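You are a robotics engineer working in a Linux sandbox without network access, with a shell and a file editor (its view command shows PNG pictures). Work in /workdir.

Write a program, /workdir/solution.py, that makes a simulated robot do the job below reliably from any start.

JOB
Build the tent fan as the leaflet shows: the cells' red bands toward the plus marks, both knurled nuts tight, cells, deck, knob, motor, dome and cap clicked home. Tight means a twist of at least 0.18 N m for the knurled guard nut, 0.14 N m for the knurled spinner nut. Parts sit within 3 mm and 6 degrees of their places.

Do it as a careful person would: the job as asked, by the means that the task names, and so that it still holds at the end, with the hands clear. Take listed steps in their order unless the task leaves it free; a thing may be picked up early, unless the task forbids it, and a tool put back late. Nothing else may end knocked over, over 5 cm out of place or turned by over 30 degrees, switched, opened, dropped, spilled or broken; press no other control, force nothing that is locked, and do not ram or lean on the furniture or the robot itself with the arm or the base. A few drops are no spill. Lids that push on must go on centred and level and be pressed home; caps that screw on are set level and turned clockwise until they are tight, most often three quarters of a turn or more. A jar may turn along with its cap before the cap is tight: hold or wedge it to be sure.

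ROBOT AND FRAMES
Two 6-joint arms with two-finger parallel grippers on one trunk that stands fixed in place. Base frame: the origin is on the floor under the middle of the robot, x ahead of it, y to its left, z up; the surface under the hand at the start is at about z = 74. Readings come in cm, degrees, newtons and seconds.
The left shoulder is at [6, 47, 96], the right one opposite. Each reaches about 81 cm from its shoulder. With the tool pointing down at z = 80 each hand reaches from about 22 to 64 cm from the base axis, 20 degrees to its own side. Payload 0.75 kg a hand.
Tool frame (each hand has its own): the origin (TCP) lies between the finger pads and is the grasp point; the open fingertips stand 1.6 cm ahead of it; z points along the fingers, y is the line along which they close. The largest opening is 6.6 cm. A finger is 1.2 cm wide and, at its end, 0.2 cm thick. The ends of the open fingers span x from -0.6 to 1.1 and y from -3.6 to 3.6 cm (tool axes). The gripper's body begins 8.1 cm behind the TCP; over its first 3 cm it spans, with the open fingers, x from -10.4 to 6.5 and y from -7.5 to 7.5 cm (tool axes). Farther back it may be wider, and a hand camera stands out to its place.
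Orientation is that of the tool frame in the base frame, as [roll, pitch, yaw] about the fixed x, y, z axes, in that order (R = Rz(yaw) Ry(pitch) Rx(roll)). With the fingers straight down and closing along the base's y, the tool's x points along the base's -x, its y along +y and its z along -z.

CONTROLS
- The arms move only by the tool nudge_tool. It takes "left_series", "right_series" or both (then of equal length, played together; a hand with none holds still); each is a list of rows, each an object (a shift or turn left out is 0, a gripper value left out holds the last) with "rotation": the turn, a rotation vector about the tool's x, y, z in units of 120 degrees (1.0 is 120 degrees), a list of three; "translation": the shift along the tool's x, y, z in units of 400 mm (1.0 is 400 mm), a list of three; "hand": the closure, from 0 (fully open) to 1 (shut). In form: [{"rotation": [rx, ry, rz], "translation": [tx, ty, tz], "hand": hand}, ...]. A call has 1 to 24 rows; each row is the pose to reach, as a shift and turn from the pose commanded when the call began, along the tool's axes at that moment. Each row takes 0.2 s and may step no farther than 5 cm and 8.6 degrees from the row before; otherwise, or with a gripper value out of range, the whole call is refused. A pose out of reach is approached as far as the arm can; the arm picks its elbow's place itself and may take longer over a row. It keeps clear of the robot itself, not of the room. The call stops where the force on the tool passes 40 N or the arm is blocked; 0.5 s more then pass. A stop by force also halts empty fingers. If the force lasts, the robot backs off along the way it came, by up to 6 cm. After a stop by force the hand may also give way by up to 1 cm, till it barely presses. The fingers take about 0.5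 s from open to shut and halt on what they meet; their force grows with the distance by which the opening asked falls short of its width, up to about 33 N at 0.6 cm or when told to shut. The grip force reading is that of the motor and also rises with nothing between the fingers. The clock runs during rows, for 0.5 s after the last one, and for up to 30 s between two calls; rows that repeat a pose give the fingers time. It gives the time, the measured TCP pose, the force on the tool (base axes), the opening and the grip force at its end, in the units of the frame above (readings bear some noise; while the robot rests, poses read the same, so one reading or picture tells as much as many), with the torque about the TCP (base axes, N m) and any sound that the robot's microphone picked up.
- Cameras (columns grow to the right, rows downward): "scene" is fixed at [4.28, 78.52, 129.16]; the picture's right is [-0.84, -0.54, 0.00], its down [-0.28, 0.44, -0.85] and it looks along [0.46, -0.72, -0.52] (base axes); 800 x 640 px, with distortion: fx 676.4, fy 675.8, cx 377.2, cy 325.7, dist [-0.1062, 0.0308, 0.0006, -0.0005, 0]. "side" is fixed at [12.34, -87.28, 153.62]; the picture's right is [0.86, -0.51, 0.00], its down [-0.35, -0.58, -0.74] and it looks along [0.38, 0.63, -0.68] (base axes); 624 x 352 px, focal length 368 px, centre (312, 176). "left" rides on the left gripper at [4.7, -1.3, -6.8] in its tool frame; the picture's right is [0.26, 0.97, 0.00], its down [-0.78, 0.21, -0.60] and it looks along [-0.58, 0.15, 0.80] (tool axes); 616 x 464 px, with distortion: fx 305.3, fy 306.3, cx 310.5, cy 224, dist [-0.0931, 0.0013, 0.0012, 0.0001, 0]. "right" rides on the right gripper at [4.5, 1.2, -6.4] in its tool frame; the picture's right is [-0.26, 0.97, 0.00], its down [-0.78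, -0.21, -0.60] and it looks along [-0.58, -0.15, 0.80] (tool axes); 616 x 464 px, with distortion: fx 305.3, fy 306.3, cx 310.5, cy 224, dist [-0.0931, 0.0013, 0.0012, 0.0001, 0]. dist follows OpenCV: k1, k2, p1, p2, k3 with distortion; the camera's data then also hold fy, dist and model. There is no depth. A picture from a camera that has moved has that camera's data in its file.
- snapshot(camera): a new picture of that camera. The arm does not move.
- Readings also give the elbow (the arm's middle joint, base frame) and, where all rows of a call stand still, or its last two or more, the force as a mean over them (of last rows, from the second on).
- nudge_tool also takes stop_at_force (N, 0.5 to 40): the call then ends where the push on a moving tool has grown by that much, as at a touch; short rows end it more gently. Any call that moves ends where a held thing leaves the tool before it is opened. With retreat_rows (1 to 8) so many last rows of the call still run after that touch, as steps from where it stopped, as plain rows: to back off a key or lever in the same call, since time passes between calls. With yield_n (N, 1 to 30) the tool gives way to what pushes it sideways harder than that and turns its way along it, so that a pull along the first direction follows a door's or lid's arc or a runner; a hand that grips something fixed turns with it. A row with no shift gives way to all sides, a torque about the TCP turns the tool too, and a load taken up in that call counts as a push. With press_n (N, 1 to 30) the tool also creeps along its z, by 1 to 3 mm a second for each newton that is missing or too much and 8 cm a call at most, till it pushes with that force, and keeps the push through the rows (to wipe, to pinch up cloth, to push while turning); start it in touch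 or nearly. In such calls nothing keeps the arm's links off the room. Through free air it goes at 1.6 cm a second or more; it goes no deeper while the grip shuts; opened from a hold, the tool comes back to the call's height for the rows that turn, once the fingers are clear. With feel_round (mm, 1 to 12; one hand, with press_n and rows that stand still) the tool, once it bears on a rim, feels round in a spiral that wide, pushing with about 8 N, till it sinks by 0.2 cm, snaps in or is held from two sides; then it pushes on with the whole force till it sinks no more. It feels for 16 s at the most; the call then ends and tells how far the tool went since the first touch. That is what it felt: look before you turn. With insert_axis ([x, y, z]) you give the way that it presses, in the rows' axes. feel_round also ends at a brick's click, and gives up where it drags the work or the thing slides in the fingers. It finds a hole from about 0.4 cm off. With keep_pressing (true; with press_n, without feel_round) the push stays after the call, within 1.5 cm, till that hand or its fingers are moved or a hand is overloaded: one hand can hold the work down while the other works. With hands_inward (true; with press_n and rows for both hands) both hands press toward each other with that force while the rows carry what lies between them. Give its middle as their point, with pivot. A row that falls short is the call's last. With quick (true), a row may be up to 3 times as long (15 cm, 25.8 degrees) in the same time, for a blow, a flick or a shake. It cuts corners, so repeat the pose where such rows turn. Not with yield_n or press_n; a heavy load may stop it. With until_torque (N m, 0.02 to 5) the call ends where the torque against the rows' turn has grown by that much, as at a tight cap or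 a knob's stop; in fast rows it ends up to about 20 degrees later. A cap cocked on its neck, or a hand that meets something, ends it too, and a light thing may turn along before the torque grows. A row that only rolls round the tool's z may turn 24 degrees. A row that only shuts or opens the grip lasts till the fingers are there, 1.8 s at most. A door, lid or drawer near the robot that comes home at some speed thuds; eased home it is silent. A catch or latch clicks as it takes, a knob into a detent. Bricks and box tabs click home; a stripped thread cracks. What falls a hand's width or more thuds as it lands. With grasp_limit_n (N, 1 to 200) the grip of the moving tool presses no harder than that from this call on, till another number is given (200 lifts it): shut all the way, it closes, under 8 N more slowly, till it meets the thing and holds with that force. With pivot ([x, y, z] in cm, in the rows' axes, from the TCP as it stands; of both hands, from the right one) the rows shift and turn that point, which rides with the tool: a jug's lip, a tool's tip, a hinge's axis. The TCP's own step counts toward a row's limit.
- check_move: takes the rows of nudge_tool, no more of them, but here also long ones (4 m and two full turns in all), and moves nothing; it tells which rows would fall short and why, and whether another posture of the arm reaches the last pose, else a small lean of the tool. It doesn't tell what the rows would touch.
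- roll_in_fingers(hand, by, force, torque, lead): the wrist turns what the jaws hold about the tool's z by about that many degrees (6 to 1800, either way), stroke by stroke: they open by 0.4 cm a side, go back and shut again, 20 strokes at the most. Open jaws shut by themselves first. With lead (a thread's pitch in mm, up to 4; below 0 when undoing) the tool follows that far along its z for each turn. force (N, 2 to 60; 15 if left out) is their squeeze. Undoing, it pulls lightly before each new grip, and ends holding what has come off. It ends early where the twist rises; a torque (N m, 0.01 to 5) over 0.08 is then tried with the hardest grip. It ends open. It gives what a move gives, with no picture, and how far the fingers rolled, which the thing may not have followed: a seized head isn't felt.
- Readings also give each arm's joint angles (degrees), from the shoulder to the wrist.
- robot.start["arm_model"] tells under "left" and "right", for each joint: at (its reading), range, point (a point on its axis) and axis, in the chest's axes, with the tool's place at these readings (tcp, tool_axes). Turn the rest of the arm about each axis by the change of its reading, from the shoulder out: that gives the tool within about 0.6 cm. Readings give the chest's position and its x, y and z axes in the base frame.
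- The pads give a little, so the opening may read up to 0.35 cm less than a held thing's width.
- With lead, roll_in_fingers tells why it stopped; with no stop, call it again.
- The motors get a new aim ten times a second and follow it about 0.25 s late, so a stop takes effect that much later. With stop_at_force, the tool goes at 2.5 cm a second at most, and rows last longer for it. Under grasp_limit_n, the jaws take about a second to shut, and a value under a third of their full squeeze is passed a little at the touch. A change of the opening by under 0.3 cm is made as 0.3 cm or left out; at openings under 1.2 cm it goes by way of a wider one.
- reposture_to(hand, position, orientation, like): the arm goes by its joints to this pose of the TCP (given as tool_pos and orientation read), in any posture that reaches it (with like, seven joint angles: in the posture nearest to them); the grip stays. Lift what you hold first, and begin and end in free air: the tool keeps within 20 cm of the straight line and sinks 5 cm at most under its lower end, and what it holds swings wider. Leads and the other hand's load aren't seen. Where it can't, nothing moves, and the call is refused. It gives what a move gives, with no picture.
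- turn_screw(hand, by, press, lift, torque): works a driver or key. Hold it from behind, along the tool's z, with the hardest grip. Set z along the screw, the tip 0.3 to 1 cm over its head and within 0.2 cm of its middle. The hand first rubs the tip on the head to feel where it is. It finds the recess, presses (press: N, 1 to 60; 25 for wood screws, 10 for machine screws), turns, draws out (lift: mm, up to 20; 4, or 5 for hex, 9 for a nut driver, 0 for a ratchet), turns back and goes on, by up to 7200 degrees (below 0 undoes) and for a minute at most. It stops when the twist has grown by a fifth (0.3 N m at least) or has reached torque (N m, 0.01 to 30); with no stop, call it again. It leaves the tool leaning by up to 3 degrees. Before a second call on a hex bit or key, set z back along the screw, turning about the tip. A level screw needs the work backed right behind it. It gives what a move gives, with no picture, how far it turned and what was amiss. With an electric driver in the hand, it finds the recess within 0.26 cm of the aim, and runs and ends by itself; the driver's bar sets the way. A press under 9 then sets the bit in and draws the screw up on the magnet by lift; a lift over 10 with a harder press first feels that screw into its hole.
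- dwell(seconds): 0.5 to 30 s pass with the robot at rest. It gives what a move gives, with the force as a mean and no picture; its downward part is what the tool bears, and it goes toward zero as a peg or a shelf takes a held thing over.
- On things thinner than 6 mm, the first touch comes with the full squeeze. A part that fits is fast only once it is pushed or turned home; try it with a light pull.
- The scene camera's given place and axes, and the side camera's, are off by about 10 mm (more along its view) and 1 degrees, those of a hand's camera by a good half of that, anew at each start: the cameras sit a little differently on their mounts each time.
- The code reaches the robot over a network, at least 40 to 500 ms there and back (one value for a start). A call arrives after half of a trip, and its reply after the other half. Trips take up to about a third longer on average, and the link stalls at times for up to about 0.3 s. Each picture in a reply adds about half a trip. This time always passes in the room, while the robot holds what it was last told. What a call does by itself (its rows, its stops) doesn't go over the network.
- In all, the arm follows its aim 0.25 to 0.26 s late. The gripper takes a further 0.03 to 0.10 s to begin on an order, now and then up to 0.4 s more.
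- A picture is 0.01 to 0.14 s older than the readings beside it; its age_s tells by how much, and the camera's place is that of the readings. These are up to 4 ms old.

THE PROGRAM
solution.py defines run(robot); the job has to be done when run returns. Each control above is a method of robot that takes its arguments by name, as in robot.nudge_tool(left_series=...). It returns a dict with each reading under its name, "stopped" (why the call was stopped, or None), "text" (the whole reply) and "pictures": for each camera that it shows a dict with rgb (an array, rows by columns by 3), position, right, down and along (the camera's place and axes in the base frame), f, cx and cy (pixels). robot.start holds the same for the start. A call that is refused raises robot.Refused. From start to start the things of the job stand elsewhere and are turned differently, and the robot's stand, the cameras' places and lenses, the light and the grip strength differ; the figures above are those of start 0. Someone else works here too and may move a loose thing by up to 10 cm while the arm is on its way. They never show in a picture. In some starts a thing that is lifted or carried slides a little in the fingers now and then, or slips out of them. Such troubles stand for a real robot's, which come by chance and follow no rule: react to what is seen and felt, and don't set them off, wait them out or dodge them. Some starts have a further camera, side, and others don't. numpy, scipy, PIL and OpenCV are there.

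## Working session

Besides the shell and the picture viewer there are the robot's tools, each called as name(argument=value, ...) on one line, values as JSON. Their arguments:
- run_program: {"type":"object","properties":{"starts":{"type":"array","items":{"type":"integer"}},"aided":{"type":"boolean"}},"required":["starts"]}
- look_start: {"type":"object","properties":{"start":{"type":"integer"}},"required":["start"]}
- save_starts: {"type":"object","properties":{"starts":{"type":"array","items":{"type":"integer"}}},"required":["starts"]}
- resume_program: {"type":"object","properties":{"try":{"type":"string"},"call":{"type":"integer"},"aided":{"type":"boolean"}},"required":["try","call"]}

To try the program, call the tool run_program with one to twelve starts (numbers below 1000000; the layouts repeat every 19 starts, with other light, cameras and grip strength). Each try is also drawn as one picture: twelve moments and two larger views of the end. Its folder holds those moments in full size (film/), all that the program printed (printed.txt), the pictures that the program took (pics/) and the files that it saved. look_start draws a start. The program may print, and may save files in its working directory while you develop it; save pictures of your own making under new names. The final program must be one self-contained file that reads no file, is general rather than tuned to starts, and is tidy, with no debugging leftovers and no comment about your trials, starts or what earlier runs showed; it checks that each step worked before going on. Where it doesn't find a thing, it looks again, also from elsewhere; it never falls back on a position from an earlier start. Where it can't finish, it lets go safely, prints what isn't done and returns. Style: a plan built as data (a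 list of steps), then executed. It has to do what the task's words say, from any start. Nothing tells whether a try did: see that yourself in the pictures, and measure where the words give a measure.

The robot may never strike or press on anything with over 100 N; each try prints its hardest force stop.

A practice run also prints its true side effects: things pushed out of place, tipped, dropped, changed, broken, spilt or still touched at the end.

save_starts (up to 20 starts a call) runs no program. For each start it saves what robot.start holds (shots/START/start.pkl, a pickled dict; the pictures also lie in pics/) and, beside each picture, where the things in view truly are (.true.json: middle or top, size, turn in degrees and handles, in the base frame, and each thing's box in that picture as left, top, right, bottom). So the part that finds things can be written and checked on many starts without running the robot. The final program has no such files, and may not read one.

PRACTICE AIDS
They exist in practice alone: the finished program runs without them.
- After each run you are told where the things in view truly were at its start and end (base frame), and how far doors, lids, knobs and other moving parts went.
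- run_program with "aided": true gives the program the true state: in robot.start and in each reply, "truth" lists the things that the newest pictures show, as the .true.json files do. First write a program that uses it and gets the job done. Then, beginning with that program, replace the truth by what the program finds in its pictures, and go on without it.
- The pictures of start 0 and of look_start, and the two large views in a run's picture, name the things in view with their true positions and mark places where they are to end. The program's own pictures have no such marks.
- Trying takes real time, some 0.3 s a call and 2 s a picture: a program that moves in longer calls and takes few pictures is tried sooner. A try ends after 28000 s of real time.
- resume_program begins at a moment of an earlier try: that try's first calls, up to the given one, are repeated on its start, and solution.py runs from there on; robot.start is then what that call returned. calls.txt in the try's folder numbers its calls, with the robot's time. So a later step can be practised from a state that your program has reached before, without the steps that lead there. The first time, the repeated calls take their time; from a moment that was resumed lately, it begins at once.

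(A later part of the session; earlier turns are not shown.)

```bash
cd /workdir && cat src/f_belief.py src/g_motion.py
```

```text
# ---------------------------------------------------------------- what is known, and how well

TABLE = 74.0


def spread_of(shift, degrees):
    """Covariance of a step; each argument is one deviation or three."""
    return np.diag(np.concatenate([np.ones(3) * shift, np.ones(3) * np.radians(degrees)]) ** 2)


class Body:
    """Something with an uncertain pose in its parent's frame."""

    def __init__(self, local, parent=None, shape=None):
        self.local, self.parent, self.shape, self.slot = local, parent, shape, None

    def world(self):
        return self.local if self.parent is None else self.parent.world() @ self.local

    def own_slopes(self):
        return np.eye(6)

    def correct(self, step):
        self.local = self.local @ step_pose(step)


class Belief:
    """A Kalman filter over the arms' errors, the cameras' mounts and the parts' poses."""

    def __init__(self):
        self.bodies, self.spread = [], np.zeros((0, 0))

    def add(self, body, spread):
        body.slot = slice(len(self.spread), len(self.spread) + len(spread))
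        self.bodies.append(body)
        self.spread = np.pad(self.spread, (0, len(spread)))
        self.spread[body.slot, body.slot] = spread
        return body

    def slopes(self, body):
        """The step of a body, in its own axes, for a change of the state."""
        out, below = np.zeros((6, len(self.spread))), np.eye(4)
        while body is not None:
            if body.slot:
                out[:, body.slot] = adjoint(inv(below)) @ body.own_slopes()
            body, below = body.parent, body.local @ below
        return out

    def relative(self, body, other):
        """A body's pose in another's frame, and its slopes."""
        frame = body.world() if other is None else inv(other.world()) @ body.world()
        return frame, self.slopes(body) - adjoint(inv(frame)) @ self.slopes(other)

    def fuse(self, slopes, noise, stiffness, pull):
        """Takes in a measurement of a step, given as the curvature and slope of its misfit."""
        link = self.spread @ slopes.T
        gain = link @ inv(np.eye(len(pull)) + stiffness @ (slopes @ link + noise))
        self.spread -= gain @ stiffness @ link.T
        self.spread = (self.spread + self.spread.T) / 2
        change = gain @ pull
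        for body in self.bodies:
            body.correct(change[body.slot])

    def attach(self, body, parent):
        """From now on the body moves with this parent."""
        local, slopes = self.relative(body, parent)
        mapping = np.eye(len(self.spread))
        mapping[body.slot] = slopes
        self.spread, body.local, body.parent = mapping @ self.spread @ mapping.T, local, parent

    @staticmethod
    def in_own_axes(body, spread):
        turning = adjoint(pose(axes=body.world()[:3, :3].T))
        return turning @ spread @ turning.T

    def loosen(self, body, spread):
        """The body may have moved by so much, along the world's axes."""
        self.spread[body.slot, body.slot] += self.in_own_axes(body, spread)

    def reset(self, body, local, parent, spread):
        body.local, body.parent = local, parent
        self.spread[body.slot], self.spread[:, body.slot] = 0, 0
        self.loosen(body, spread)


class Arm(Body):
    """The tool where it truly is: the readings with offsets of the joints and the stand, and some slack."""

    SLACK = spread_of(0.05, 0.13)

    def __init__(self, belief, side):
        super().__init__(np.eye(4))
        self.belief, self.side, self.q, self.errors = belief, side, np.zeros(6), np.zeros(18)
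        belief.add(self, block_diag(np.diag([0.8, 0.6, 0.5, 2.3, 1.5, 3.0]) ** 2, spread_of(0.3, 0.35), self.SLACK))
        self.camera = belief.add(Body(np.eye(4), self), spread_of((0.5, 0.5, 1.0), 0.6))
        self.fingers = Body(np.eye(4), self)

    def stand(self):
        top = shoulder(self.side)
        return pose(top) @ step_pose(self.errors[6:12]) @ pose(-top)

    def tool_at(self, q):
        return self.stand() @ forward(self.side, q + self.errors[:6]) @ step_pose(self.errors[12:])

    def joints_for(self, tool):
        """The readings at which the tool truly has this pose."""
        return inverse(self.side, inv(step_pose(self.errors[12:]) @ inv(tool) @ self.stand())) - self.errors[:6]

    def own_slopes(self):
        by_stand = adjoint(inv(self.local) @ pose(shoulder(self.side)))
        return np.hstack([jacobian(self.side, self.q + self.errors[:6]), by_stand, np.eye(6)])

    def correct(self, step):
        self.errors += step
        self.local = self.tool_at(self.q)

    def moved_to(self, told):
        """Takes a new reading; the farther the tool went, the less its old slack tells."""
        distance, degrees = gap(forward(self.side, self.q), told)
        kept, slack = math.exp(-distance / 20 - degrees / 60), slice(self.slot.stop - 6, self.slot.stop)
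        self.belief.spread[slack] *= kept
        self.belief.spread[:, slack] *= kept
        self.belief.spread[slack, slack] += (1 - kept ** 2) * self.SLACK
        self.errors[12:] *= kept
        self.q = inverse(self.side, told)
        self.local = self.tool_at(self.q)


Fit = namedtuple("Fit", "frame share count stiffness pull")
MODEL_NOISE = spread_of(0.012, 0.08)


def fit_edges(picture, others, shape, start, spread, up):
    """Moves a shape from a pose in the camera's frame, known within this spread, onto the picture's edges."""
    frame, prior, blur = start, inv(spread), None
    outline = Outline(picture, [(shape, frame), *others], 0, up, 0, spacing=8.0)
    if outline.count >= 3:
        slopes = outline.slopes(frame)
        blur = np.clip(np.sqrt(((slopes @ spread) * slopes).sum(1).mean()), 1.5, 16)
    while blur:
        outline = Outline(picture, [(shape, frame), *others], 0, up, 2.5 * blur + 1, spacing=3.0 + blur / 3)
        if outline.count < 6:
            break
        for _ in range(3):
            for _ in range(3):
                misfit, weight, _ = outline.pull(frame, blur)
                slopes, weight = outline.slopes(frame), weight / (blur ** 2 * (1 + outline.count / 100))
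                stiffness, pull = slopes.T @ (slopes * weight[:, None]), slopes.T @ (weight * misfit)
                gone = pose_step(inv(start) @ frame)
                frame = frame @ step_pose(np.linalg.solve(stiffness + prior, pull - prior @ gone))
            if blur <= 0.8:
                share = np.average(outline.pull(frame, 0.6)[1], weights=outline.clearness)
                return Fit(frame, share, outline.count, stiffness, pull + stiffness @ gone)
            blur = max(0.7 * blur, 0.8)
    return Fit(start, 0.0, 0, None, None)


# ---------------------------------------------------------------- moving a hand

OPENING = 6.6
TIPS = np.array([0.3, 0.0, 1.55])
# Degrees that each joint gives for a newton metre; the rolling joints bear no load in a push.
GIVE = np.array([0.0, 1 / 4.6, 1 / 3.95, 0.0, 1 / 2.0, 0.0])
DROOP = np.array([0.0, 0.35, 0.0, 0.0, 0.0, 0.0])


class Trouble(Exception):
    """Something did not go as planned."""


def reachable(q, spare=0.0):
    return ((q > JOINT_RANGE[:, 0] + 6 + spare) & (q < JOINT_RANGE[:, 1] - 6 - spare)).all() and q[4] > 15 + spare


def play(side, q):
    """How far friction lets each joint trail its command, either way (degrees)."""
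    reach = norm((carry(forward(side, q), -11 * Z) - shoulder(side))[:2])
    return np.array([0.09, 0.06 + 0.016 * reach, 0.42, 0.2, 0.24, 0.13])


def between(side, start, end, pace):
    """Joint angles from start (left out) to end, in steps that a row may take."""
    count = 1
    while True:
        path = [start + (end - start) * share for share in np.linspace(0, 1, count + 1)]
        tools = [forward(side, q) for q in path]
        longest = max(max(np.divide(gap(a, b), (pace, 1.8 * pace))) for a, b in zip(tools, tools[1:]))
        if longest <= 1:
            return path[1:]
        count = math.ceil(count * longest)


class Hand(Arm):
    """Moves one arm, taking up the play of its joints, and keeps the belief in step with its readings."""

    def __init__(self, robot, belief, side, sounds):
        super().__init__(belief, side)
        self.robot, self.sounds, self.closure, self.load, self.table_tone = robot, sounds, 0.0, None, None
        self.read(robot.start)
        self.lag = DROOP.copy()
        self.aim = self.q - self.lag
        self.mount = inv(forward(side, self.q)) @ Picture(robot.start["pictures"][side]).told
        self.camera.local = self.mount.copy()

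    def read(self, reply):
        axes = Rotation.from_euler("xyz", reply[f"{self.side}_orientation"], degrees=True).as_matrix()
        self.moved_to(pose(reply[f"{self.side}_tool_pos"], axes))
        self.width = reply[f"{self.side}_gripper_width"]
        self.force, self.twist = reply[f"{self.side}_ft_force"][2], reply[f"{self.side}_ft_torque"][2]

    def call(self, control, **arguments):
        try:
            reply = getattr(self.robot, control)(**arguments)
        except self.robot.Refused as refusal:
            raise Trouble(f"{control} was refused: {refusal}") from refusal
        for line in reply["text"].splitlines():
            if line.startswith("heard:"):
                self.sounds += [sound for sound in ("snap", "pop", "crack") if sound in line]
        return reply

    def command(self, aims, **options):
        """Plays these joint commands as rows, and tells why they were stopped, if they were."""
        for first in range(0, len(aims), 20):
            origin, chunk = inv(forward(self.side, self.aim)), aims[first:first + 20]
            steps = [pose_step(origin @ forward(self.side, aim)) for aim in chunk]
            rows = [dict(translation=(step[:3] / 40).tolist(), rotation=(np.degrees(step[3:]) / 120).tolist(),
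                         hand=self.closure) for step in steps]
            reply = self.call("nudge_tool", **{f"{self.side}_series": rows}, **options)
            self.read(reply)
            self.aim = chunk[-1]
            if reply["stopped"]:
                self.aim, self.lag = self.q, DROOP.copy()
                return reply["stopped"]
        return None

    def aims_through(self, goals, pace):
        """Commands that make the readings pass through these joint angles."""
        aims, q = [self.aim], self.q
        for goal in goals:
            lag = np.where(np.abs(goal - q) < 0.06, self.lag, DROOP - np.sign(goal - q) * play(self.side, goal))
            if np.abs(lag - self.lag).max() > 0.8:
                aims += between(self.side, aims[-1], q - lag, 4.5)
            aims += between(self.side, aims[-1], goal - lag, pace)
            q, self.lag = goal, lag
        return aims[1:]

    def follow(self, goals, pace=4.0):
        """Goes through these joint angles in free air."""
        stopped = self.command(self.aims_through(goals, pace))
        if stopped:
            raise Trouble(f"the {self.side} arm was stopped: {stopped}")
        self.aim = self.q - self.lag

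    def line_to(self, tool):
        count = 1 + int(max(np.divide(gap(self.local, tool), (2.0, 6.0))))
        goals = [self.joints_for(blend(self.local, tool, (k + 1) / count)) for k in range(count)]
        if not all(reachable(q, -3) for q in goals):
            raise Trouble(f"the {self.side} arm cannot reach")
        return goals

    def go(self, tool, pace=2.0):
        self.follow(self.line_to(tool), pace)

    def creep(self, tool, point=TIPS):
        """A last small move of a point of the tool: the two joints with least friction take up its sideways error."""
        miss, light = carry(tool, point) - carry(self.local, point), [0, 4]
        goal = self.joints_for(shifted(self.local, miss[2] * Z))
        steps = self.local[:3, :3] @ (adjoint(pose(-point)) @ jacobian(self.side, self.q))[:3, light]
        goal[light] += np.linalg.lstsq(steps[:2], miss[:2], rcond=0.1)[0]
        self.follow([goal], 1.0)

    def push(self, tool, force=0.0):
        """Makes for a pose that may be blocked, and bears straight down there with so many newtons."""
        goal = self.joints_for(tool)
        torque = -force * tool[2, :3] @ jacobian(self.side, goal)[:3] / math.radians(1) / 100
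        aim = goal - self.lag + GIVE * torque
        return self.command(between(self.side, self.aim, aim, 0.4) + [aim])

    def relax(self):
        """Brings the command to where the joints are, so that nothing makes them drift."""
        self.lag = DROOP.copy()
        self.command([self.q - self.lag] * 2)

    def roll(self, degrees, step, about=(0, 0, 0), **options):
        """Turns about the tool's z through this point, on top of whatever push there is."""
        start, count = forward(self.side, self.aim) @ pose(about), math.ceil(abs(degrees) / step)
        return self.command([inverse(self.side, start @ turn(Z, degrees * (k + 1) / count) @ inv(pose(about)))
                             for k in range(count)], **options)

    def open_to(self, width):
        self.closure = float(np.clip(1 - width / OPENING, 0, 1))
        self.command([self.aim] * 2)

    def shut(self, force):
        self.closure = 1.0
        self.command([self.aim] * 3, grasp_limit_n=force)

    def snapshot(self):
        picture = Picture(self.call("snapshot", camera=self.side)["pictures"][self.side], self.table_tone)
        self.table_tone, self.fingers.shape = picture.table_tone, finger_shape(self.width)
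        self.moved_to(picture.told @ inv(self.mount))
        return picture
```

```bash
cd /workdir && cat src/h_search.py src/i_sight.py src/j_room.py src/k_grasps.py
```

```text
# ---------------------------------------------------------------- searching a picture for parts

GRID = 0.3
HIDDEN = 9.0


def pattern_of(bodies):
    """Sample points of what shows of these bodies from above, by paint; the table rings them."""
    reach = max(norm(carry(frame, shape.points)[:, :2], axis=1).max() for shape, frame in bodies) + 1.0
    axis = np.arange(-reach, reach, 0.15)
    ground = np.stack([*np.meshgrid(axis, axis), np.zeros((len(axis),) * 2)], 2).reshape(-1, 3)
    eye = pose(200 * Z, DOWN)
    rays = carry(inv(eye), ground) / 200
    depth, paint, _, owner = cast(rays, [(shape, inv(eye) @ frame) for shape, frame in bodies])
    points = carry(eye, rays * np.minimum(depth, 200)[:, None])
    away = 0.15 * cv2.distanceTransform((owner < 0).reshape(len(axis), -1).astype(np.uint8), cv2.DIST_L2, 3).ravel()
    points[owner < 0, 2], paint[paint == PAINT["finger"]] = points[:, 2].max(), PAINT["black"]
    groups = {index: points[(paint == index) & ((owner >= 0) | (np.abs(away - 0.7) < 0.2))] for index in set(paint)}
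    return {index: np.random.default_rng(0).permutation(group)[:int(min(2 * len(group) ** 0.5, 40))]
            for index, group in groups.items() if len(group) > 12}


def likeness(tones, paint, rivals=()):
    """The chance that colours are those of this paint and none of its rivals'."""
    odds = {index: np.exp(-0.5 * tone_misfit(tones, index)) / LEEWAY[index].prod() ** 0.5 for index in {paint, *rivals}}
    return np.where(tones[..., 0] < HIDDEN, odds[paint] / (sum(odds.values()) + 1.5), 0.3).astype(np.float32)


class Ground:
    """A picture laid out over the table, without what some bodies hide."""

    def __init__(self, picture, camera, hiding):
        self.picture, self.back, self.layers = picture, inv(camera), {}
        reach = 1.3 * (camera[2, 3] - TABLE)
        self.cells = np.stack(np.meshgrid(*(np.arange(at - reach, at + reach, GRID) for at in camera[:2, 3])), 2)
        coarse = np.mgrid[2:picture.size[1]:4, 2:picture.size[0]:4][::-1].transpose(1, 2, 0)
        hidden = (cast(picture.rays(coarse), hiding)[3] >= 0).reshape(coarse.shape[:2]).astype(np.uint8)
        self.tones = picture.tones(cv2.GaussianBlur(picture.rgb, (0, 0), 0.7)).astype(np.float32)
        self.tones[cv2.resize(cv2.dilate(hidden, np.ones((3, 3))), picture.size) > 0] = HIDDEN

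    def tones_at(self, points):
        seen = carry(self.back, points)
        pixels = np.where(seen[..., 2:] > 0.55 * norm(seen, axis=-1, keepdims=True), self.picture.project(seen), -9)
        return cv2.remap(self.tones, pixels.astype(np.float32), None, cv2.INTER_NEAREST, borderValue=(HIDDEN,) * 3)

    def layer(self, height):
        if height not in self.layers:
            self.layers[height] = self.tones_at(np.insert(self.cells, 2, TABLE + height, 2))
        return self.layers[height]

    def in_the_open(self, pattern, frame):
        """Whether nearly all of a pattern is in sight there, and mostly with the table round it."""
        table = PAINT["table"]
        ring = carry(frame, [pattern[table], pattern[table] * (1, 1, 0)])
        inner = carry(frame, [np.concatenate([points for paint, points in pattern.items() if paint != table])])
        return ((self.tones_at(inner)[..., 0] < HIDDEN).mean() > 0.8
                and likeness(self.tones_at(ring), table, pattern).max(0).mean() > 0.5)

    def candidates(self, pattern, yaws, count):
        """The likeliest poses of a pattern on the table, each with its score."""
        pad, maps, (rows, columns) = int(12 / GRID), {}, self.cells.shape[:2]
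        heights = {paint: np.round(points[:, 2] * 2) / 2 for paint, points in pattern.items()}
        for paint in pattern:
            for height in set(heights[paint]):
                levels = (height, 0.0) if paint == PAINT["table"] else (height,)
                chance = np.max([likeness(self.layer(level), paint, pattern) for level in levels], 0)
                maps[paint, height] = np.pad(cv2.dilate(chance, np.ones((2, 2))), pad)
        scores, total = np.ones((len(yaws), rows, columns), np.float32), sum(map(len, pattern.values()))
        for score, yaw in zip(scores, yaws):
            for paint, points in pattern.items():
                cells = np.round(carry(turn(Z, yaw), points)[:, :2] / GRID + 0.5).astype(int) + pad
                hits = sum(maps[paint, height][y:y + rows, x:x + columns] for (x, y), height in zip(cells, heights[paint]))
                score *= (hits / len(points) + 0.02) ** (len(points) / total)
        found = []
        for _ in range(count):
            yaw, row, column = np.unravel_index(scores.argmax(), scores.shape)
            found.append((pose((*self.cells[row, column], TABLE), yaw=yaws[yaw]), scores[yaw, row, column]))
            alike = np.abs(wrap(yaws - yaws[yaw])) < 50
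            scores[alike, max(row - 7, 0):row + 8, max(column - 7, 0):column + 8] = 0
        return [(frame, score) for frame, score in found if self.in_the_open(pattern, frame)]


class Table:
    """Where things can be put down, and the leaflet or wall that leans back behind that."""

    CELLS = np.stack([*np.meshgrid(np.arange(110.0), np.arange(-90.0, 90)), np.full((180, 110), TABLE)], 2)

    def __init__(self, grounds):
        tones = np.array([ground.tones_at(self.CELLS) for ground in grounds])
        blue = (likeness(tones, PAINT["table"], [PAINT["grey"], PAINT["black"]]) > 0.6).any(0)
        white = (likeness(tones, PAINT["white"], [PAINT["table"]]) > 0.6).any(0) & ~blue
        blue, white = (cv2.morphologyEx(mask.astype(np.uint8), cv2.MORPH_OPEN, np.ones((size, size)))
                       for mask, size in ((blue, 3), (white, 2)))
        _, patches, sizes, _ = cv2.connectedComponentsWithStats(blue)
        top = np.isin(patches, 1 + np.flatnonzero(sizes[1:, cv2.CC_STAT_AREA] > 150)).astype(np.uint8)
        top = cv2.fillConvexPoly(top, cv2.convexHull(cv2.findNonZero(top)), 1)
        white[:, :60] = 0
        white &= cv2.erode(cv2.dilate(top, np.ones((1, 9))), np.ones((7, 1)))
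        feet = np.array([self.CELLS[row, white[row].argmax()] for row in np.flatnonzero(white.any(1))]).reshape(-1, 3)
        self.wall = np.concatenate([feet + (0.55 * height, 0, height) for height in range(24)])
        top[np.maximum.accumulate(cv2.dilate(white, np.ones((5, 3))), axis=1) > 0] = 0
        self.inset = cv2.distanceTransform(top, cv2.DIST_L2, 5)

    def room(self, place):
        """How far a place is from the top's edge and the leaflet."""
        return self.inset[round(place[1]) + 90, round(place[0])] - 1


# ---------------------------------------------------------------- following the parts in pictures

GOOD_FIT = 0.55
SURE_FIT = 0.7
NUDGED = spread_of((0.3, 0.3, 0.01), (0.05, 0.05, 3.0))
SLID = spread_of(0.2, 3.0)
ANYWHERE = spread_of((3.0, 3.0, 0.02), (0.05, 0.05, 10.0))
# The turn about its own axis after which a part looks the same, and the ways that it can rest on the table.
PERIOD = dict(base=360, board=360, deck=360, motor=90, propeller=72, bowl=18, dome=18)
MOTOR_LYING = pose((-2.0, 0, 1.63)) @ turn(Y, 90)
RESTS = dict(cell=[pose(0.9 * Z) @ turn(X, -90)],
             motor=[MOTOR_LYING, pose(X) @ turn(Y, 15.5) @ pose(-X) @ MOTOR_LYING, pose()])


def lying(frame):
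    return abs(frame[2, 2]) < 0.5


class Part(Body):
    """A part that lies on the table (no parent), is in a hand, or sits in the base."""

    def __init__(self, kind):
        super().__init__(np.eye(4), None, SHAPES[kind])
        self.kind, self.period, self.rests = kind, PERIOD.get(kind, 5), RESTS.get(kind, [pose()])
        self.known, self.fitted, self.placed, self.quality = False, False, False, 0.0

    def carrier(self):
        """The part that this one moves with."""
        return self.parent if self.fitted else self

    def middle(self):
        return carry(self.world(), self.shape.middle)

    def twins(self, frame):
        return [frame @ turn(Z, yaw) for yaw in range(0, 360, self.period)]

    def twin_of(self, frame):
        """Of the poses that look like this one, the nearest to the part's own."""
        return max(self.twins(frame), key=lambda twin: np.trace(self.world()[:3, :3].T @ twin[:3, :3]))

    def misplaced(self, frame):
        return gap(self.world(), self.twin_of(frame))

    def rest_on_table(self, belief, frame, spread):
        """Takes the part to rest on the table, in the way that is most like this pose."""
        rest = min(self.rests, key=lambda rest: abs(rest[2, 2] - frame[2, 2]))
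        axes = aligning(frame[:3, 2], about_z(yaw_of(frame[:3, 2]) - yaw_of(rest[:3, 2])) @ rest[:3, 2]) @ frame[:3, :3]
        place = carry(frame, self.shape.middle) - axes @ self.shape.middle
        belief.reset(self, pose((*place[:2], TABLE + rest[2, 3]), axes), None, spread)
        if lying(rest):
            belief.spread[self.slot, self.slot] += spread_of(0.03, (1.0, 1.0, 8.0))
        self.known, self.fitted = True, False


def evidence(fit, spread):
    """Log likelihood of a fit, for a body known within this spread."""
    mixing = np.eye(6) + fit.stiffness @ spread
    return 0.5 * (fit.pull @ spread @ np.linalg.solve(mixing, fit.pull) - np.linalg.slogdet(mixing)[1])


class View:
    """One picture of a hand's camera; the fingers and the known parts in it correct the belief."""

    def __init__(self, hand, parts):
        self.hand, self.belief, self.parts = hand, hand.belief, parts
        self.picture, self.q, self.fits = hand.snapshot(), hand.q, {}
        self.track(hand.fingers)
        for part in sorted(parts, key=lambda part: (part is not hand.load, -part.shape.radius)):
            if part.known and self.in_field(part):
                self.track(part)

    def in_field(self, part):
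        middle = carry(inv(self.hand.camera.world()), part.middle())
        return middle[2] > 3 and norm(middle) < 55 and angle(middle, Z) < 60 and self.picture.inside(
            self.picture.project(middle), -0.5 * part.shape.radius * self.picture.focal[0] / middle[2])

    def others(self, body):
        back = inv(self.hand.camera.world())
        bodies = [self.hand.fingers] + [part for part in self.parts if part.known]
        return [(other.shape, back @ other.world()) for other in bodies if other is not body]

    def fit(self, shape, frame, spread, others):
        return fit_edges(self.picture, others, shape, frame, spread, self.hand.camera.world()[2, :3])

    def track(self, body, leeway=1.0, found=None):
        """Fits a body where it is expected or was found; if it seems to have been moved, its old place is given up."""
        frame, slopes = self.belief.relative(body, self.hand.camera)
        still = moved = slopes @ self.belief.spread @ slopes.T + MODEL_NOISE
        if body is not self.hand.fingers:
            carrier = body.carrier()
            shift = self.belief.in_own_axes(carrier, leeway ** 2 * (SLID if carrier.parent else NUDGED))
            moved = still + slopes[:, carrier.slot] @ shift @ slopes[:, carrier.slot].T
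        start, spread = (frame, moved) if found is None else (found, spread_of(0.15, 1.5))
        fit = self.fit(body.shape, start, spread, self.others(body))
        vague = body is not self.hand.fingers and np.trace(spread[:3, :3]) > 1.0
        if vague and (fit.share < SURE_FIT or fit.count < 40):
            fit = fit._replace(share=0.0)
        self.fits[body] = fit
        if fit.share > GOOD_FIT:
            fit = fit._replace(pull=fit.pull + fit.stiffness @ pose_step(inv(frame) @ start))
            if evidence(fit, moved) > evidence(fit, still) + 6:
                self.belief.spread[carrier.slot, carrier.slot] += shift
            self.belief.fuse(slopes, MODEL_NOISE, fit.stiffness, fit.pull)
        return fit.share > GOOD_FIT

    def shows(self, part, share=GOOD_FIT):
        return part in self.fits and self.fits[part].share > share

    def has(self, part, share=GOOD_FIT):
        return self.shows(self.marker(part), share)

    def search(self, kinds):
        """Looks all over the picture for loose parts of these kinds, the large ones first."""
        camera = self.hand.camera.world()
        fingers = [(self.hand.fingers.shape, inv(camera) @ self.hand.local)]
        ground = Ground(self.picture, camera, fingers)
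        for kind in sorted(kinds, key=lambda kind: -SHAPES[kind].radius):
            loose = [part for part in self.parts if part.kind == kind and part.parent is None]
            taken = [part for part in self.parts if part.parent is None and part.kind != kind and self.shows(part, SURE_FIT)]
            for quality, seen in self.finds(ground, loose, fingers) if loose else ():
                frame = self.hand.camera.world() @ seen
                middle = carry(frame, SHAPES[kind].middle)
                if loose and all(norm((middle - part.middle())[:2]) > max(0.7 * part.shape.radius, 1.6) for part in taken):
                    part = min(loose, key=lambda part: self.doubt(part, frame))
                    if self.doubt(part, frame) < 14 or quality > part.quality and not self.shows(part, SURE_FIT):
                        self.adopt(part, frame)
                        part.quality = quality
                        taken.append(loose.pop(loose.index(part)))

    def marker(self, part):
        """The base is told by its deck, once that is on."""
        return next((other for other in self.parts if other.parent is part and other.kind == "deck"), part)

    def finds(self, ground, loose, fingers):
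        """The quality and the pose in the camera's frame of each good fit of a kind of part, the best first."""
        part, marker, found = loose[0], self.marker(loose[0]), []
        members = {other: inv(part.world()) @ other.world() for other in self.parts if part in (other, other.parent)}
        for rest in part.rests:
            pattern = pattern_of([(member.shape, rest @ place) for member, place in members.items()])
            span = 360 if lying(rest) else part.period
            for frame, score in ground.candidates(pattern, np.arange(0, span, np.clip(span / 6, 5, 12)), 3 + len(loose)):
                seen = {member: ground.back @ frame @ rest @ place for member, place in members.items()}
                turning = adjoint(pose(axes=(frame @ rest @ members[marker])[:3, :3].T))
                fit = self.fit(marker.shape, seen.pop(marker), turning @ spread_of((0.3, 0.3, 0.5), (1.5, 1.5, 5.0)) @ turning.T,
                               fingers + [(member.shape, place) for member, place in seen.items()])
                if fit.share > SURE_FIT and fit.count >= 12:
                    found.append((fit.share + score, fit.frame @ inv(members[marker])))
        return sorted(found, key=lambda find: -find[0])

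    def doubt(self, part, frame):
        """How unlikely it is that a find is this part."""
        if not part.known:
            return 9.0
        distance = norm((carry(frame, part.shape.middle) - part.middle())[:2])
        if distance > 2 and self.shows(part, SURE_FIT):
            return math.inf
        crossing = angle(frame[:3, 2], part.world()[:3, 2])
        return distance + min(crossing, 180 - crossing, 20) / 4

    def adopt(self, part, frame):
        marker, frame = self.marker(part), part.twin_of(frame)
        distance, degrees = gap(part.world(), frame)
        if not part.known or degrees > 11:
            part.rest_on_table(self.belief, frame, ANYWHERE)
        elif distance < 1.0 and self.shows(marker, SURE_FIT):
            return
        self.track(marker, 20.0, inv(self.hand.camera.world()) @ frame @ inv(part.world()) @ marker.world())

    def ground(self):
        """The table as this picture shows it, by what is known now."""
        camera = self.hand.tool_at(self.q) @ self.hand.camera.local
        bodies = [(part.shape, inv(camera) @ part.world()) for part in self.parts if part.known]
        return Ground(self.picture, camera, bodies + [(self.hand.fingers.shape, inv(self.hand.camera.local))])


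# ---------------------------------------------------------------- room for the hand

FINGER = dict(z=(-8.1, -5.0, -3.7, 1.55), front=(2.0, 2.8, 1.95, 0.9), back=(-3.2, -2.35, -2.0, -0.25),
              inner=(1.0, 0.85, 0.55, 0.0), outer=(3.2, 2.6, 2.45, 0.2))
HAND_BOXES = np.array([[(-7.5, -7.5, -22.0), (6.0, 7.5, -8.1)], [(-10.4, -3.5, -16.0), (0.0, 3.5, -9.8)],
                       [(2.5, -3.8, -11.0), (6.6, 3.8, -5.8)]])
HAND_CORNERS = np.array([(x, y, z) for box in HAND_BOXES for x in box[:, 0] for y in box[:, 1] for z in box[:, 2]])


def box_distance(points, low, high):
    beyond = np.maximum(low - points, points - high)
    return norm(np.maximum(beyond, 0), axis=1) + np.minimum(beyond.max(1), 0)


def finger_distance(points, width):
    x, side, z = points[:, 0], np.abs(points[:, 1]) - width / 2, points[:, 2]
    front, back, inner, outer = (np.interp(z, FINGER["z"], FINGER[key]) for key in ("front", "back", "inner", "outer"))
    return np.maximum.reduce([x - front, back - x, 0.9 * (side - outer), inner - side, z - TIPS[2]])


def hand_room(tool, width, points):
    """The least distance of the hand from these points and of its body from the table; the body's counts less."""
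    local = carry(inv(tool), points)
    local = local[(np.abs(local + 8 * Z) < 18).all(1)]
    body = min([box_distance(local, *box).min(initial=9) for box in HAND_BOXES]
               + [carry(tool, HAND_CORNERS)[:, 2].min() - TABLE])
    return min(finger_distance(local, width).min(initial=9), body - 0.5)


def part_room(shape, frame, points):
    """The least distance of a part's bounding box, or cylinder if it is round, from these points."""
    local, low, high = carry(inv(frame), points), shape.points.min(0), shape.points.max(0)
    across = norm(shape.points[:, :2], axis=1).max()
    round_distance = np.maximum(norm(local[:, :2], axis=1) - across, np.maximum(low[2] - local[:, 2], local[:, 2] - high[2]))
    return np.maximum(box_distance(local, low, high), round_distance).min(initial=9)


def raised(hand, tool, height):
    """Joint angles for the tool so much higher, drawn in toward the shoulder as far as need be."""
    tool = shifted(tool, Z * height)
    inward = unit((shoulder(hand.side) - tool[:3, 3]) * (1, 1, 0))
    for distance in np.arange(0, 25, 0.5):
        q = hand.joints_for(shifted(tool, inward * distance))
        if q[2] > JOINT_RANGE[2, 0] + 8:
            break
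    return q


def travel(hand, goal, points, margin=1.5):
    """Goes to these joint angles, rising on the way no higher than is needed to pass over everything."""
    load = hand.load

    def room(q):
        tool = hand.tool_at(q)
        least = min(hand_room(tool, hand.width, points), carry(tool, TIPS)[2] - TABLE)
        if load:
            frame = tool @ load.local
            least = min(least, part_room(load.shape, frame, points), carry(frame, load.shape.points)[:, 2].min() - TABLE)
        return least

    needed, best = min(margin, room(hand.q) - 0.05, room(goal) - 0.05), None
    for height in (0, 2, 4, 7, 10, 14, 18, 23):
        level = min(hand.local[2, 3], hand.tool_at(goal)[2, 3]) + height
        stops = [raised(hand, tool, level - tool[2, 3]) for tool in (hand.local, hand.tool_at(goal))
                 if tool[2, 3] < level - 0.5] + [goal]
        path = [q for a, b in zip([hand.q] + stops, stops) for q in between(hand.side, a, b, 2.5)]
        if all(reachable(q, -3) for q in stops):
            level_part = [q for q in path if hand.tool_at(q)[2, 3] > level - 1.0]
            short = max(needed - min(map(room, path)), (margin if height else 0) - min(map(room, level_part), default=0))
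            if best is None or short < best[0] - 0.1:
                best = short, stops
            if short <= 0:
                break
    if best is None or best[0] > margin:
        raise Trouble(f"the {hand.side} arm finds no free way")
    hand.follow(best[1], 3.0 if load else 4.5)


# ---------------------------------------------------------------- choosing grasps

# width and force: between the fingers; height: of the fingertips on the upright part; middle: where on
# its axis a lying part is taken; places: x, y and the yaw at which the fingers close along y.
Grip = namedtuple("Grip", "width force height middle places")
ACROSS = [(0, 0, yaw) for yaw in range(0, 180, 15)]
WALLS = [(*carry(turn(Z, yaw), (along, -6.345, 0))[:2], yaw) for yaw in (0, 90, 270) for along in (-4.4, -2.2, 0, 2.2, 4.4)]
RIM = [(*carry(turn(Z, yaw), (0, -7.4, 0))[:2], yaw) for yaw in range(0, 360, 15)]
GRIPS = dict(
    base=Grip(0.31, 200, 1.6, None, WALLS), cell=Grip(1.8, 25, 0.0, 0.0, ACROSS),
    board=Grip(1.34, 25, 0.3, None, [(-1.02, 0, 0)]), deck=Grip(4.8, 200, 0.95, None, ACROSS),
    knob=Grip(2.2, 25, 0.25, 0.7, ACROSS), motor=Grip(3.3, 200, 1.4, 2.1, ACROSS),
    sleeve=Grip(5.74, 15, 1.2, 1.4, ACROSS), bowl=Grip(0.31, 200, 2.3, None, RIM),
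    nut=Grip(4.14, 25, 0.2, 0.6, ACROSS), propeller=Grip(3.0, 25, 1.45, None, ACROSS),
    spinner=Grip(2.56, 25, 0.2, 0.7, ACROSS), dome=Grip(4.8, 200, 3.35, None, ACROSS),
    cap=Grip(4.2, 25, 0.72, 0.95, ACROSS))
MARGIN = 0.55


def open_width(part):
    return min(GRIPS[part.kind].width + 2 * MARGIN, OPENING)


def grasps_of(part, pitches):
    """Poses of the tool for taking a part where it is, each with a cost for its lean and its lever."""
    grip, frame = GRIPS[part.kind], part.world()
    if lying(frame):
        middle = carry(frame, Z * grip.middle)
        holds = [(pose(middle, DOWN, yaw_of(frame[:3, 2]) + flip) @ turn(X, roll) @ pose(0.45 * Z), abs(roll) / 5)
                 for flip in (0, 180) for roll in (0, -12, 12, -24, 24)]
    else:
        holds = [(frame @ pose((x, y, grip.height), DOWN, yaw + flip), math.hypot(x, y) / 1.5)
                 for x, y, yaw in grip.places for flip in (0, 180)]
    return [(hold @ pose(-0.55 * abs(math.sin(math.radians(pitch))) * Z) @ turn(Y, pitch) @ pose(-TIPS),
             cost + abs(pitch) / 10) for hold, cost in holds for pitch in pitches]


def posture_cost(hand, tool):
    """How awkward a pose is for the arm."""
    q = hand.joints_for(tool)
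    if not reachable(q, 2):
        return math.inf
    return max(45 - q[2], 0) / 10 + max(30 - q[4], 0) / 10 + (q[3] / 70) ** 2 + (q[5] / 120) ** 2


def room_cost(tool, width, points):
    """How near the hand comes to other things at a pose and as it backs off from there."""
    room = min(hand_room(tool @ pose(-back * Z), width, points) for back in (0, 1.5, 4))
    tips = carry(tool, [TIPS + (x, y * (width / 2 + 0.2), 0) for x in (-0.5, 0.5) for y in (-1, 1)])
    return math.inf if room < 0.05 or tips[:, 2].min() < TABLE + 0.05 else 8 * max(0.8 - room, 0)


def cheapest(options, extra_cost):
    """The option with the least sum of its own cost and the extra one; options are (thing, cost)."""
    best = None, math.inf
    for thing, cost in sorted(options, key=lambda option: option[1]):
        if cost >= best[1]:
            break
        cost += extra_cost(thing)
        if cost < best[1]:
            best = thing, cost
    return best
```

```bash
cd /workdir && cat src/l_bench.py src/m_moves.py; cat tmp/devkit.py tmp/devkit2.py
```

```text
# ---------------------------------------------------------------- the bench: hands, parts and looking for them

KINDS = ("base", "cell", "cell", "cell", "cell", "board", "deck", "knob", "motor", "sleeve", "bowl", "nut",
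         "propeller", "spinner", "dome", "cap")
# Places on the left arm's side at which it looks, round by round; the right arm's are their mirror images.
SURVEY = (((38, 12), (57, 10), (60, 40), (38, 44)), ((48, 56), (32, 28), (50, 26), (66, 22), (48, -3), (32, -2)))


class Bench:
    """All that is known of the work."""

    def __init__(self, robot):
        self.belief, self.sounds = Belief(), []
        self.hands = [Hand(robot, self.belief, side, self.sounds) for side in SIDE]
        self.parts = [self.belief.add(Part(kind), np.zeros((6, 6))) for kind in KINDS]
        self.base, self.table, self.builder, self.site = self.parts[0], None, None, None

    def loose(self, kind=None):
        return [part for part in self.parts if part.parent is None and kind in (None, part.kind)]

    def points(self, *left_out):
        """What a hand must keep clear of."""
        clouds = [carry(part.world(), part.shape.cloud) for part in self.parts
                  if part.known and part not in left_out and part.parent not in self.hands]
        return np.concatenate([self.table.wall if self.table else np.zeros((0, 3)), *clouds])

    def park(self, hand):
        home = pose(shoulder(hand.side) + (20, 0, 6), DOWN)
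        if gap(hand.local, home)[0] > 4:
            travel(hand, hand.joints_for(home), self.points())

    def travel(self, hand, goal):
        for other in self.hands:
            if other is not hand:
                self.park(other)
        travel(hand, goal, self.points())

    def look(self, hand, kinds=()):
        """Takes a view, and searches it for these kinds of part and for those that are not where they were."""
        for part in self.parts:
            if part.fitted and part.kind in ("bowl", "propeller", "dome"):
                self.belief.loosen(part, spread_of(0.01, (0.05, 0.05, 3.0)))
        view = View(hand, self.parts)
        gone = {part.kind for part in self.loose()
                if view.marker(part) in view.fits and view.fits[view.marker(part)].count > 25 and not view.has(part)}
        if gone or kinds:
            view.search(gone | set(kinds))
        return view

    def look_at(self, hand, target, distance, kinds=(), roll=None):
        """Views a place from as straight above as the arm allows, in the part of the picture that the fingers leave."""
        line, points = hand.mount[:3, :3] @ unit((0, -0.2, 1)), self.points()
        facing, wanted = about_z(yaw_of(target - shoulder(hand.side))), hand.q.copy()
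        wanted[5], options = wanted[5] if roll is None else roll, []
        for out, aside, yaw in product((-15, 0, 15, 25, 35), range(-24, 25, 12), range(-165, 166, 15)):
            axes = facing @ about_y(-out) @ spin(X * math.radians(aside)) @ about_z(yaw) @ DOWN
            q = hand.joints_for(pose(target - axes @ (line * distance + hand.mount[:3, 3]), axes))
            if reachable(q, 5):
                options.append((q, max(angle(axes @ line, -Z), 8) + 0.05 * np.abs(q - wanted).sum()
                                + (0 if roll is None else 0.2 * abs(q[5] - roll))))
        q, _ = cheapest(options, lambda q: math.inf if hand_room(hand.tool_at(q), OPENING, points) < 2 else 0)
        if q is None:
            return None
        if not hand.load and hand.closure:
            hand.open_to(OPENING)
        self.travel(hand, q)
        return self.look(hand, kinds)

    def nearer_hand(self, place):
        """The builder if it reaches the place well, or else the hand whose shoulder is nearer."""
        return min(self.hands, key=lambda hand: max(reach_to(hand, place), 55) - (hand is self.builder))


def reach_to(hand, places):
    return norm(np.asarray(places)[..., :2] - shoulder(hand.side)[:2], axis=-1)


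def survey(bench):
    """Looks over the table until every part is found; the first round also maps the table."""
    for targets in SURVEY:
        views = []
        for hand, (x, y) in product(bench.hands, targets):
            missing = {part.kind for part in bench.parts if not part.known}
            if missing or not bench.table:
                views.append(bench.look_at(hand, np.array((x, -SIDE[hand.side] * y, TABLE)), 33,
                                           missing if bench.table else set(KINDS)))
        bench.table = bench.table or Table([view.ground() for view in views if view])
    missing = [part.kind for part in bench.parts if not part.known]
    if missing:
        raise Trouble("found no " + ", no ".join(missing))


def locate(bench, part):
    """Makes sure of where a loose part is and how it is turned; failing that, looks for it elsewhere."""
    for distance, roll in ((25, None), (36, None), (28, 90), (28, -90), (None, None), (25, None)):
        if distance is None:
            part.known = False
            survey(bench)
            continue
        hand = bench.nearer_hand(part.middle())
        view = bench.look_at(hand, part.middle(), distance, {part.kind}, roll)
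        if view and part.known and view.has(part, SURE_FIT):
            return
    raise Trouble(f"the {part.kind} does not show")


# ---------------------------------------------------------------- picking up, putting down, making room

SPOTS = np.array([(x, y, TABLE) for x in range(24, 70, 2) for y in range(-70, 71, 2)], float)
PITCHES = (0, -15, 15, -25, 25, -35, 35, -42, 42, -50, 50)
SITE_RADIUS = 9.3


def in_hand(bench, hand):
    """Takes a view, which has to show the load in the fingers."""
    view, part = bench.look(hand), hand.load
    if hand.width < GRIPS[part.kind].width - 0.7 or not any(
            view.shows(part) or view.track(part, leeway) for leeway in (2.0, 4.0)):
        raise Trouble(f"the {part.kind} is not in the fingers as it was")
    return view


def pick(bench, hand, part, tool):
    grasp, planned, grip = inv(part.world()) @ tool, part.middle(), GRIPS[part.kind]
    hand.open_to(open_width(part))
    bench.travel(hand, hand.joints_for(tool @ pose(-6 * Z)))
    for backs in ((2.5,), (1.0,), (0.3, 0.0)):
        if not bench.look(hand).has(part) or norm(part.middle() - planned) > 1.2:
            raise Trouble(f"the {part.kind} is not where it was")
        for back in backs:
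            hand.go(part.world() @ grasp @ pose(-back * Z))
    hand.shut(grip.force)
    if abs(hand.width - grip.width + 0.1) > 0.5:
        raise Trouble(f"the fingers missed the {part.kind}")
    bench.belief.attach(part, hand)
    bench.belief.loosen(part, SLID)
    hand.load = part
    hand.go(shifted(hand.local, 2.5 * Z))
    in_hand(bench, hand)


def withdraw(hand, distance):
    hand.go(hand.local @ pose(-distance * Z))


def put(bench, hand, frame):
    part = hand.load
    bench.travel(hand, hand.joints_for(shifted(frame, 2.5 * Z) @ inv(part.local)))
    in_hand(bench, hand)
    tool = frame @ inv(part.local)
    for height in (1.0, 0.3):
        hand.go(shifted(tool, height * Z))
    hand.push(shifted(tool, -0.2 * Z))
    hand.push(hand.local)
    hand.open_to(open_width(part))
    hand.load = None
    part.rest_on_table(bench.belief, part.world(), NUDGED)
    withdraw(hand, 5)


def footprint(part):
    """The radius of the room that a part needs on the table, with that for the fingers."""
    across = norm((part.shape.points - part.shape.middle) @ part.rests[0][:2, :3].T, axis=1).max()
    return max(across + 0.7, GRIPS[part.kind].width / 2 + 3)


def distances(places, part):
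    return cKDTree(carry(part.world(), part.shape.cloud)[:, :2]).query(np.asarray(places)[..., :2])[0]


def blockers(bench, part, place):
    return [other for other in bench.loose() if other is not part and distances(place, other) < footprint(part)]


def crowding(bench, part):
    """For each spot, the cost of moving what is in this part's way there; off the table it is endless."""
    radius = footprint(part)
    cost = np.array([0 if bench.table.room(spot) > radius - 0.5 else math.inf for spot in SPOTS])
    for other in bench.loose():
        if other is not part:
            short = radius - distances(SPOTS, other)
            cost += (short > 0) * (5 + other.shape.radius / 3) + np.clip(short + 2, 0, 2) / 5
    return cost


def choose_site(bench):
    """Chooses the arm that builds and the place where it does so with the least moving about."""
    best, crowded = math.inf, crowding(bench, bench.base)
    late = [part for part in bench.parts if KINDS.index(part.kind) > KINDS.index("bowl")]
    crowded += sum(3.0 * (distances(SPOTS, part) < 17) for part in late)
    for hand in bench.hands:
        cost = crowded + (np.abs(reach_to(hand, SPOTS) - 43) / 5) ** 3 + np.maximum(28 - np.abs(SPOTS[:, 1]), 0) / 2
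        cost += sum(3.0 for part in bench.parts if reach_to(hand, part.middle()) > 68)
        if cost.min() < best:
            best, bench.builder, bench.site = cost.min(), hand, SPOTS[cost.argmin()]
    if best == math.inf:
        raise Trouble("there is no room to build")


def remoteness(bench, part, places, reclining):
    """How much is left to do with a part that lies there before the builder can use it."""
    reach, from_site = reach_to(bench.builder, places), norm((places - bench.site)[..., :2], axis=-1)
    cost = np.interp(reach, (26, 34, 52, 57, 57.5, 68, 69, 120), (8, 0, 0, 1.5, 8, 11, 17, 22))
    if part is bench.base:
        return np.where(from_site < 1.5, 0, 9 + cost)
    if part.kind == "motor" and reclining:
        cost = np.interp(reach, (26, 44, 54, 60, 68, 69, 120), (20, 13, 9, 9, 14, 20, 25))
    return cost + np.maximum(21 - from_site, 0) / 3 + np.where(from_site < SITE_RADIUS + footprint(part), 99, 0)


def destinations(bench, hand, part, spoken_for):
    """The best few poses in which this hand might put a part down, with their costs."""
    crowded, reach, options = crowding(bench, part), reach_to(hand, SPOTS), []
    for place, radius in spoken_for:
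        crowded[norm((SPOTS - place)[:, :2], axis=1) < radius + footprint(part) - 1] = math.inf
    if len(spoken_for) > 1:
        crowded[crowded > 5] = math.inf
    for rest in part.rests[::2]:
        cost = crowded + remoteness(bench, part, SPOTS, lying(rest)) + norm(SPOTS - part.middle(), axis=1) / 50
        rank = cost + np.interp(reach, (24, 30, 57, 70, 72), (99, 0, 0, 5, 99))
        for _ in range(7):
            index = rank.argmin()
            if rank[index] > 90:
                break
            inward = yaw_of(shoulder(bench.builder.side) - SPOTS[index])
            for yaw in range(-180, 180, 15):
                frame = pose(SPOTS[index], yaw=inward + yaw) @ rest
                frame[:2, 3] += SPOTS[index, :2] - carry(frame, part.shape.middle)[:2]
                options.append((frame, cost[index] + (abs(yaw) / 15 if part.kind == "motor" and lying(rest) else 0)))
            rank[norm(SPOTS - SPOTS[index], axis=1) < 5] = math.inf
    return options


def landing(hand, part, grasp, options, points):
    """The cheapest of these poses for a part so held; one that is stood up may lean a little and settle."""
    def eased(frame, cost):
        pointing = (frame @ grasp)[:3, 2]
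        over = angle(pointing, -Z) - 47
        if over > 0 and lying(part.world()) and not lying(frame):
            edge = frame[:3, 3] + 1.3 * unit(pointing * (1, 1, 0))
            frame, cost = pose(edge) @ turn(np.cross(Z, pointing), min(over, 12)) @ pose(-edge) @ frame, cost + over / 4
        return frame, cost

    def cost_there(frame):
        cost = posture_cost(hand, frame @ grasp)
        return cost if cost == math.inf else cost + room_cost(frame @ grasp, open_width(part), points)
    return cheapest([eased(*option) for option in options if (option[0] @ grasp)[2, 2] < -0.45], cost_there)


def plan_move(bench, part, spoken_for, points, worst):
    """The hand, its pose at the part and the part's next pose, or None if all cost more than worst."""
    best = None
    for hand in bench.hands:
        options = destinations(bench, hand, part, spoken_for) if reach_to(hand, part.middle()) < 84 else []
        least = min((cost for _, cost in options), default=math.inf)
        clear = points if spoken_for[1:] else bench.points(*(other for other in bench.loose() if other is not bench.base), part)
        grasps = [(tool, cost + posture_cost(hand, tool)) for tool, cost in grasps_of(part, PITCHES)] if options else []
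        for tool, cost in sorted(grasps, key=lambda grasp: grasp[1]):
            if cost + least >= worst:
                break
            cost += room_cost(tool, open_width(part), points)
            if cost + least < worst:
                cheap = [(frame, there) for frame, there in options if cost + there < worst]
                frame, there = landing(hand, part, inv(part.world()) @ tool, cheap, clear)
                if cost + there < worst:
                    best, worst = (hand, tool, frame), cost + there
    return best


def move(bench, part, spoken_for=()):
    """Takes a part to a better place, or else moves away one of the parts that hinder this."""
    plan = plan_move(bench, part, spoken_for, bench.points(part), 90)
    if plan:
        hand, tool, frame = plan
        claim = carry(frame, part.shape.middle), footprint(part)
        in_the_way = blockers(bench, part, claim[0])
    else:
        claim = part.middle(), footprint(part) + 3
        in_the_way = sorted((other for other in bench.loose() if other is not part and distances(claim[0], other) < 13
                             and not (other is bench.base and other.placed)), key=lambda other: distances(claim[0], other))
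    if plan and not in_the_way:
        pick(bench, hand, part, tool)
        put(bench, hand, frame)
    elif in_the_way and len(spoken_for) < 2:
        locate(bench, in_the_way[0])
        move(bench, in_the_way[0], (*spoken_for, claim))
    else:
        raise Trouble(f"neither hand can move the {part.kind}")


def place_base(bench):
    for _ in range(10):
        locate(bench, bench.base)
        if norm((bench.base.middle() - bench.site)[:2]) < 3:
            bench.base.placed = True
            return
        move(bench, bench.base)
    raise Trouble("the base does not get to its place")


def seating(bench, part, seat, grasp):
    """Of the twins of a seat, the one that suits the builder best with this grasp, and its cost."""
    return cheapest([(twin, angle((twin @ grasp)[:3, 2], -Z) / 3) for twin in part.twins(seat)],
                    lambda twin: posture_cost(bench.builder, bench.base.world() @ twin @ grasp))


def fetch(bench, part, seat):
    """Gets a part into the builder's fingers from straight above, moving it first if need be."""
    hand = bench.builder
    for _ in range(8):
        locate(bench, part)
        points, back = bench.points(part), inv(part.world())
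        grasps = [(tool, cost + posture_cost(hand, tool)) for tool, cost in grasps_of(part, (0,))]
        tool, cost = cheapest(grasps, lambda tool: room_cost(tool, open_width(part), points)
                              + seating(bench, part, seat, back @ tool)[1])
        if cost < 14:
            return pick(bench, hand, part, tool)
        move(bench, part)
    raise Trouble(f"the {part.kind} does not get within reach")


# ---- dev only
import pickle, time
np.set_printoptions(precision=2, suppress=True, linewidth=170)
NAMES={'tent fan base':'base','red-banded cell':'cell','speed board':'board','motor deck':'deck','fan motor':'motor','speed knob':'knob','lamp sleeve':'sleeve','rear guard bowl':'bowl','knurled guard nut':'nut','propeller':'propeller','knurled spinner nut':'spinner','domed guard':'dome','hub cap':'cap'}
def truepose(n,t):
    c=t['centre']
    if n=='cell': return pose(c,yaw=t['yaw'])@turn(X,-90)
    if n=='motor': return pose((c[0],c[1],75.65),yaw=t['yaw'])@turn(Y,90)@pose((0,0,-4.15))
    return pose((c[0],c[1],74),yaw=t['yaw'])
def deg6(s): return s*[1,1,1,57.3,57.3,57.3]
import io, base64, zlib
class Counted:
    def __init__(s,robot,n=0): s.robot=robot; s.start=robot.start; s.Refused=robot.Refused; s.n=n; s.truth=None
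    def __getattr__(s,name):
        f=getattr(s.robot,name)
        def g(**k):
            s.n+=1; r=f(**k)
            if r.get('truth'): s.truth=r['truth']
            s.last=r
            for l in r['text'].split('\n'):
                if l.startswith('heard'): print('      ##',s.n,name,l)
            return r
        return g
class _P(pickle.Pickler):
    def persistent_id(s,o):
        if isinstance(o,Counted): return 'robot'
        if isinstance(o,type) and globals().get(o.__name__) is o: return 'class '+o.__name__
        if isinstance(o,Shape):
            for k,v in SHAPES.items():
                if v is o: return 'shape '+k
def dumps(o):
    f=io.BytesIO(); _P(f,4).dump(o); return zlib.compress(f.getvalue())
def loads(b,robot):
    class U(pickle.Unpickler):
        def persistent_load(s,p):
            k=p.split(); return robot if k[0]=='robot' else globals()[k[1]] if k[0]=='class' else SHAPES[k[1]]
    return U(io.BytesIO(zlib.decompress(b))).load()
def checkpoint(robot,o,tag):
    open(f'state_{robot.n:04d}_{tag}.bin','wb').write(dumps(o)); print('== checkpoint',robot.n,tag)
def overlay(v,n):
    pic=v.picture; im=cv2.resize((255*(pic.rgb[:,:,::-1]/255)**0.7).astype(np.uint8),None,fx=2,fy=2,interpolation=cv2.INTER_CUBIC); cam=v.hand.camera.world()
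    for b,f in v.fits.items():
        fr=inv(cam)@b.world(); o=Outline(pic,[(b.shape,fr),*v.others(b)],0,cam[2,:3],3,spacing=4)
        if not o.count: continue
        for p,w in zip(o.pixels,o.pull(fr,1.0)[1]):
            cv2.circle(im,tuple(((p+0.5)*32-8).astype(int)),16,(0,255,0) if w>0.5 else (0,0,255),-1,cv2.LINE_AA,4)
    cv2.putText(im,str(n),(5,25),0,0.9,(0,255,255),2); cv2.imwrite(f'ov_{n:04d}.jpg',im,[cv2.IMWRITE_JPEG_QUALITY,88])
_overlay=overlay
def overlay(v,n):
    _overlay(v,n); back=inv(v.hand.camera.world()); pic=dict(v.picture.__dict__); pic['rgb']=cv2.imencode('.png',pic['rgb'].astype(np.uint8))[1]
    pickle.dump(dict(pic=pic,cam=v.hand.camera.world(),width=v.hand.width,tool=back@v.hand.local,parts=[(p.kind,back@p.world(),v.fits[p].share if p in v.fits else None) for p in v.parts if p.known]),open(f'view_{n:04d}.pkl','wb'))
```

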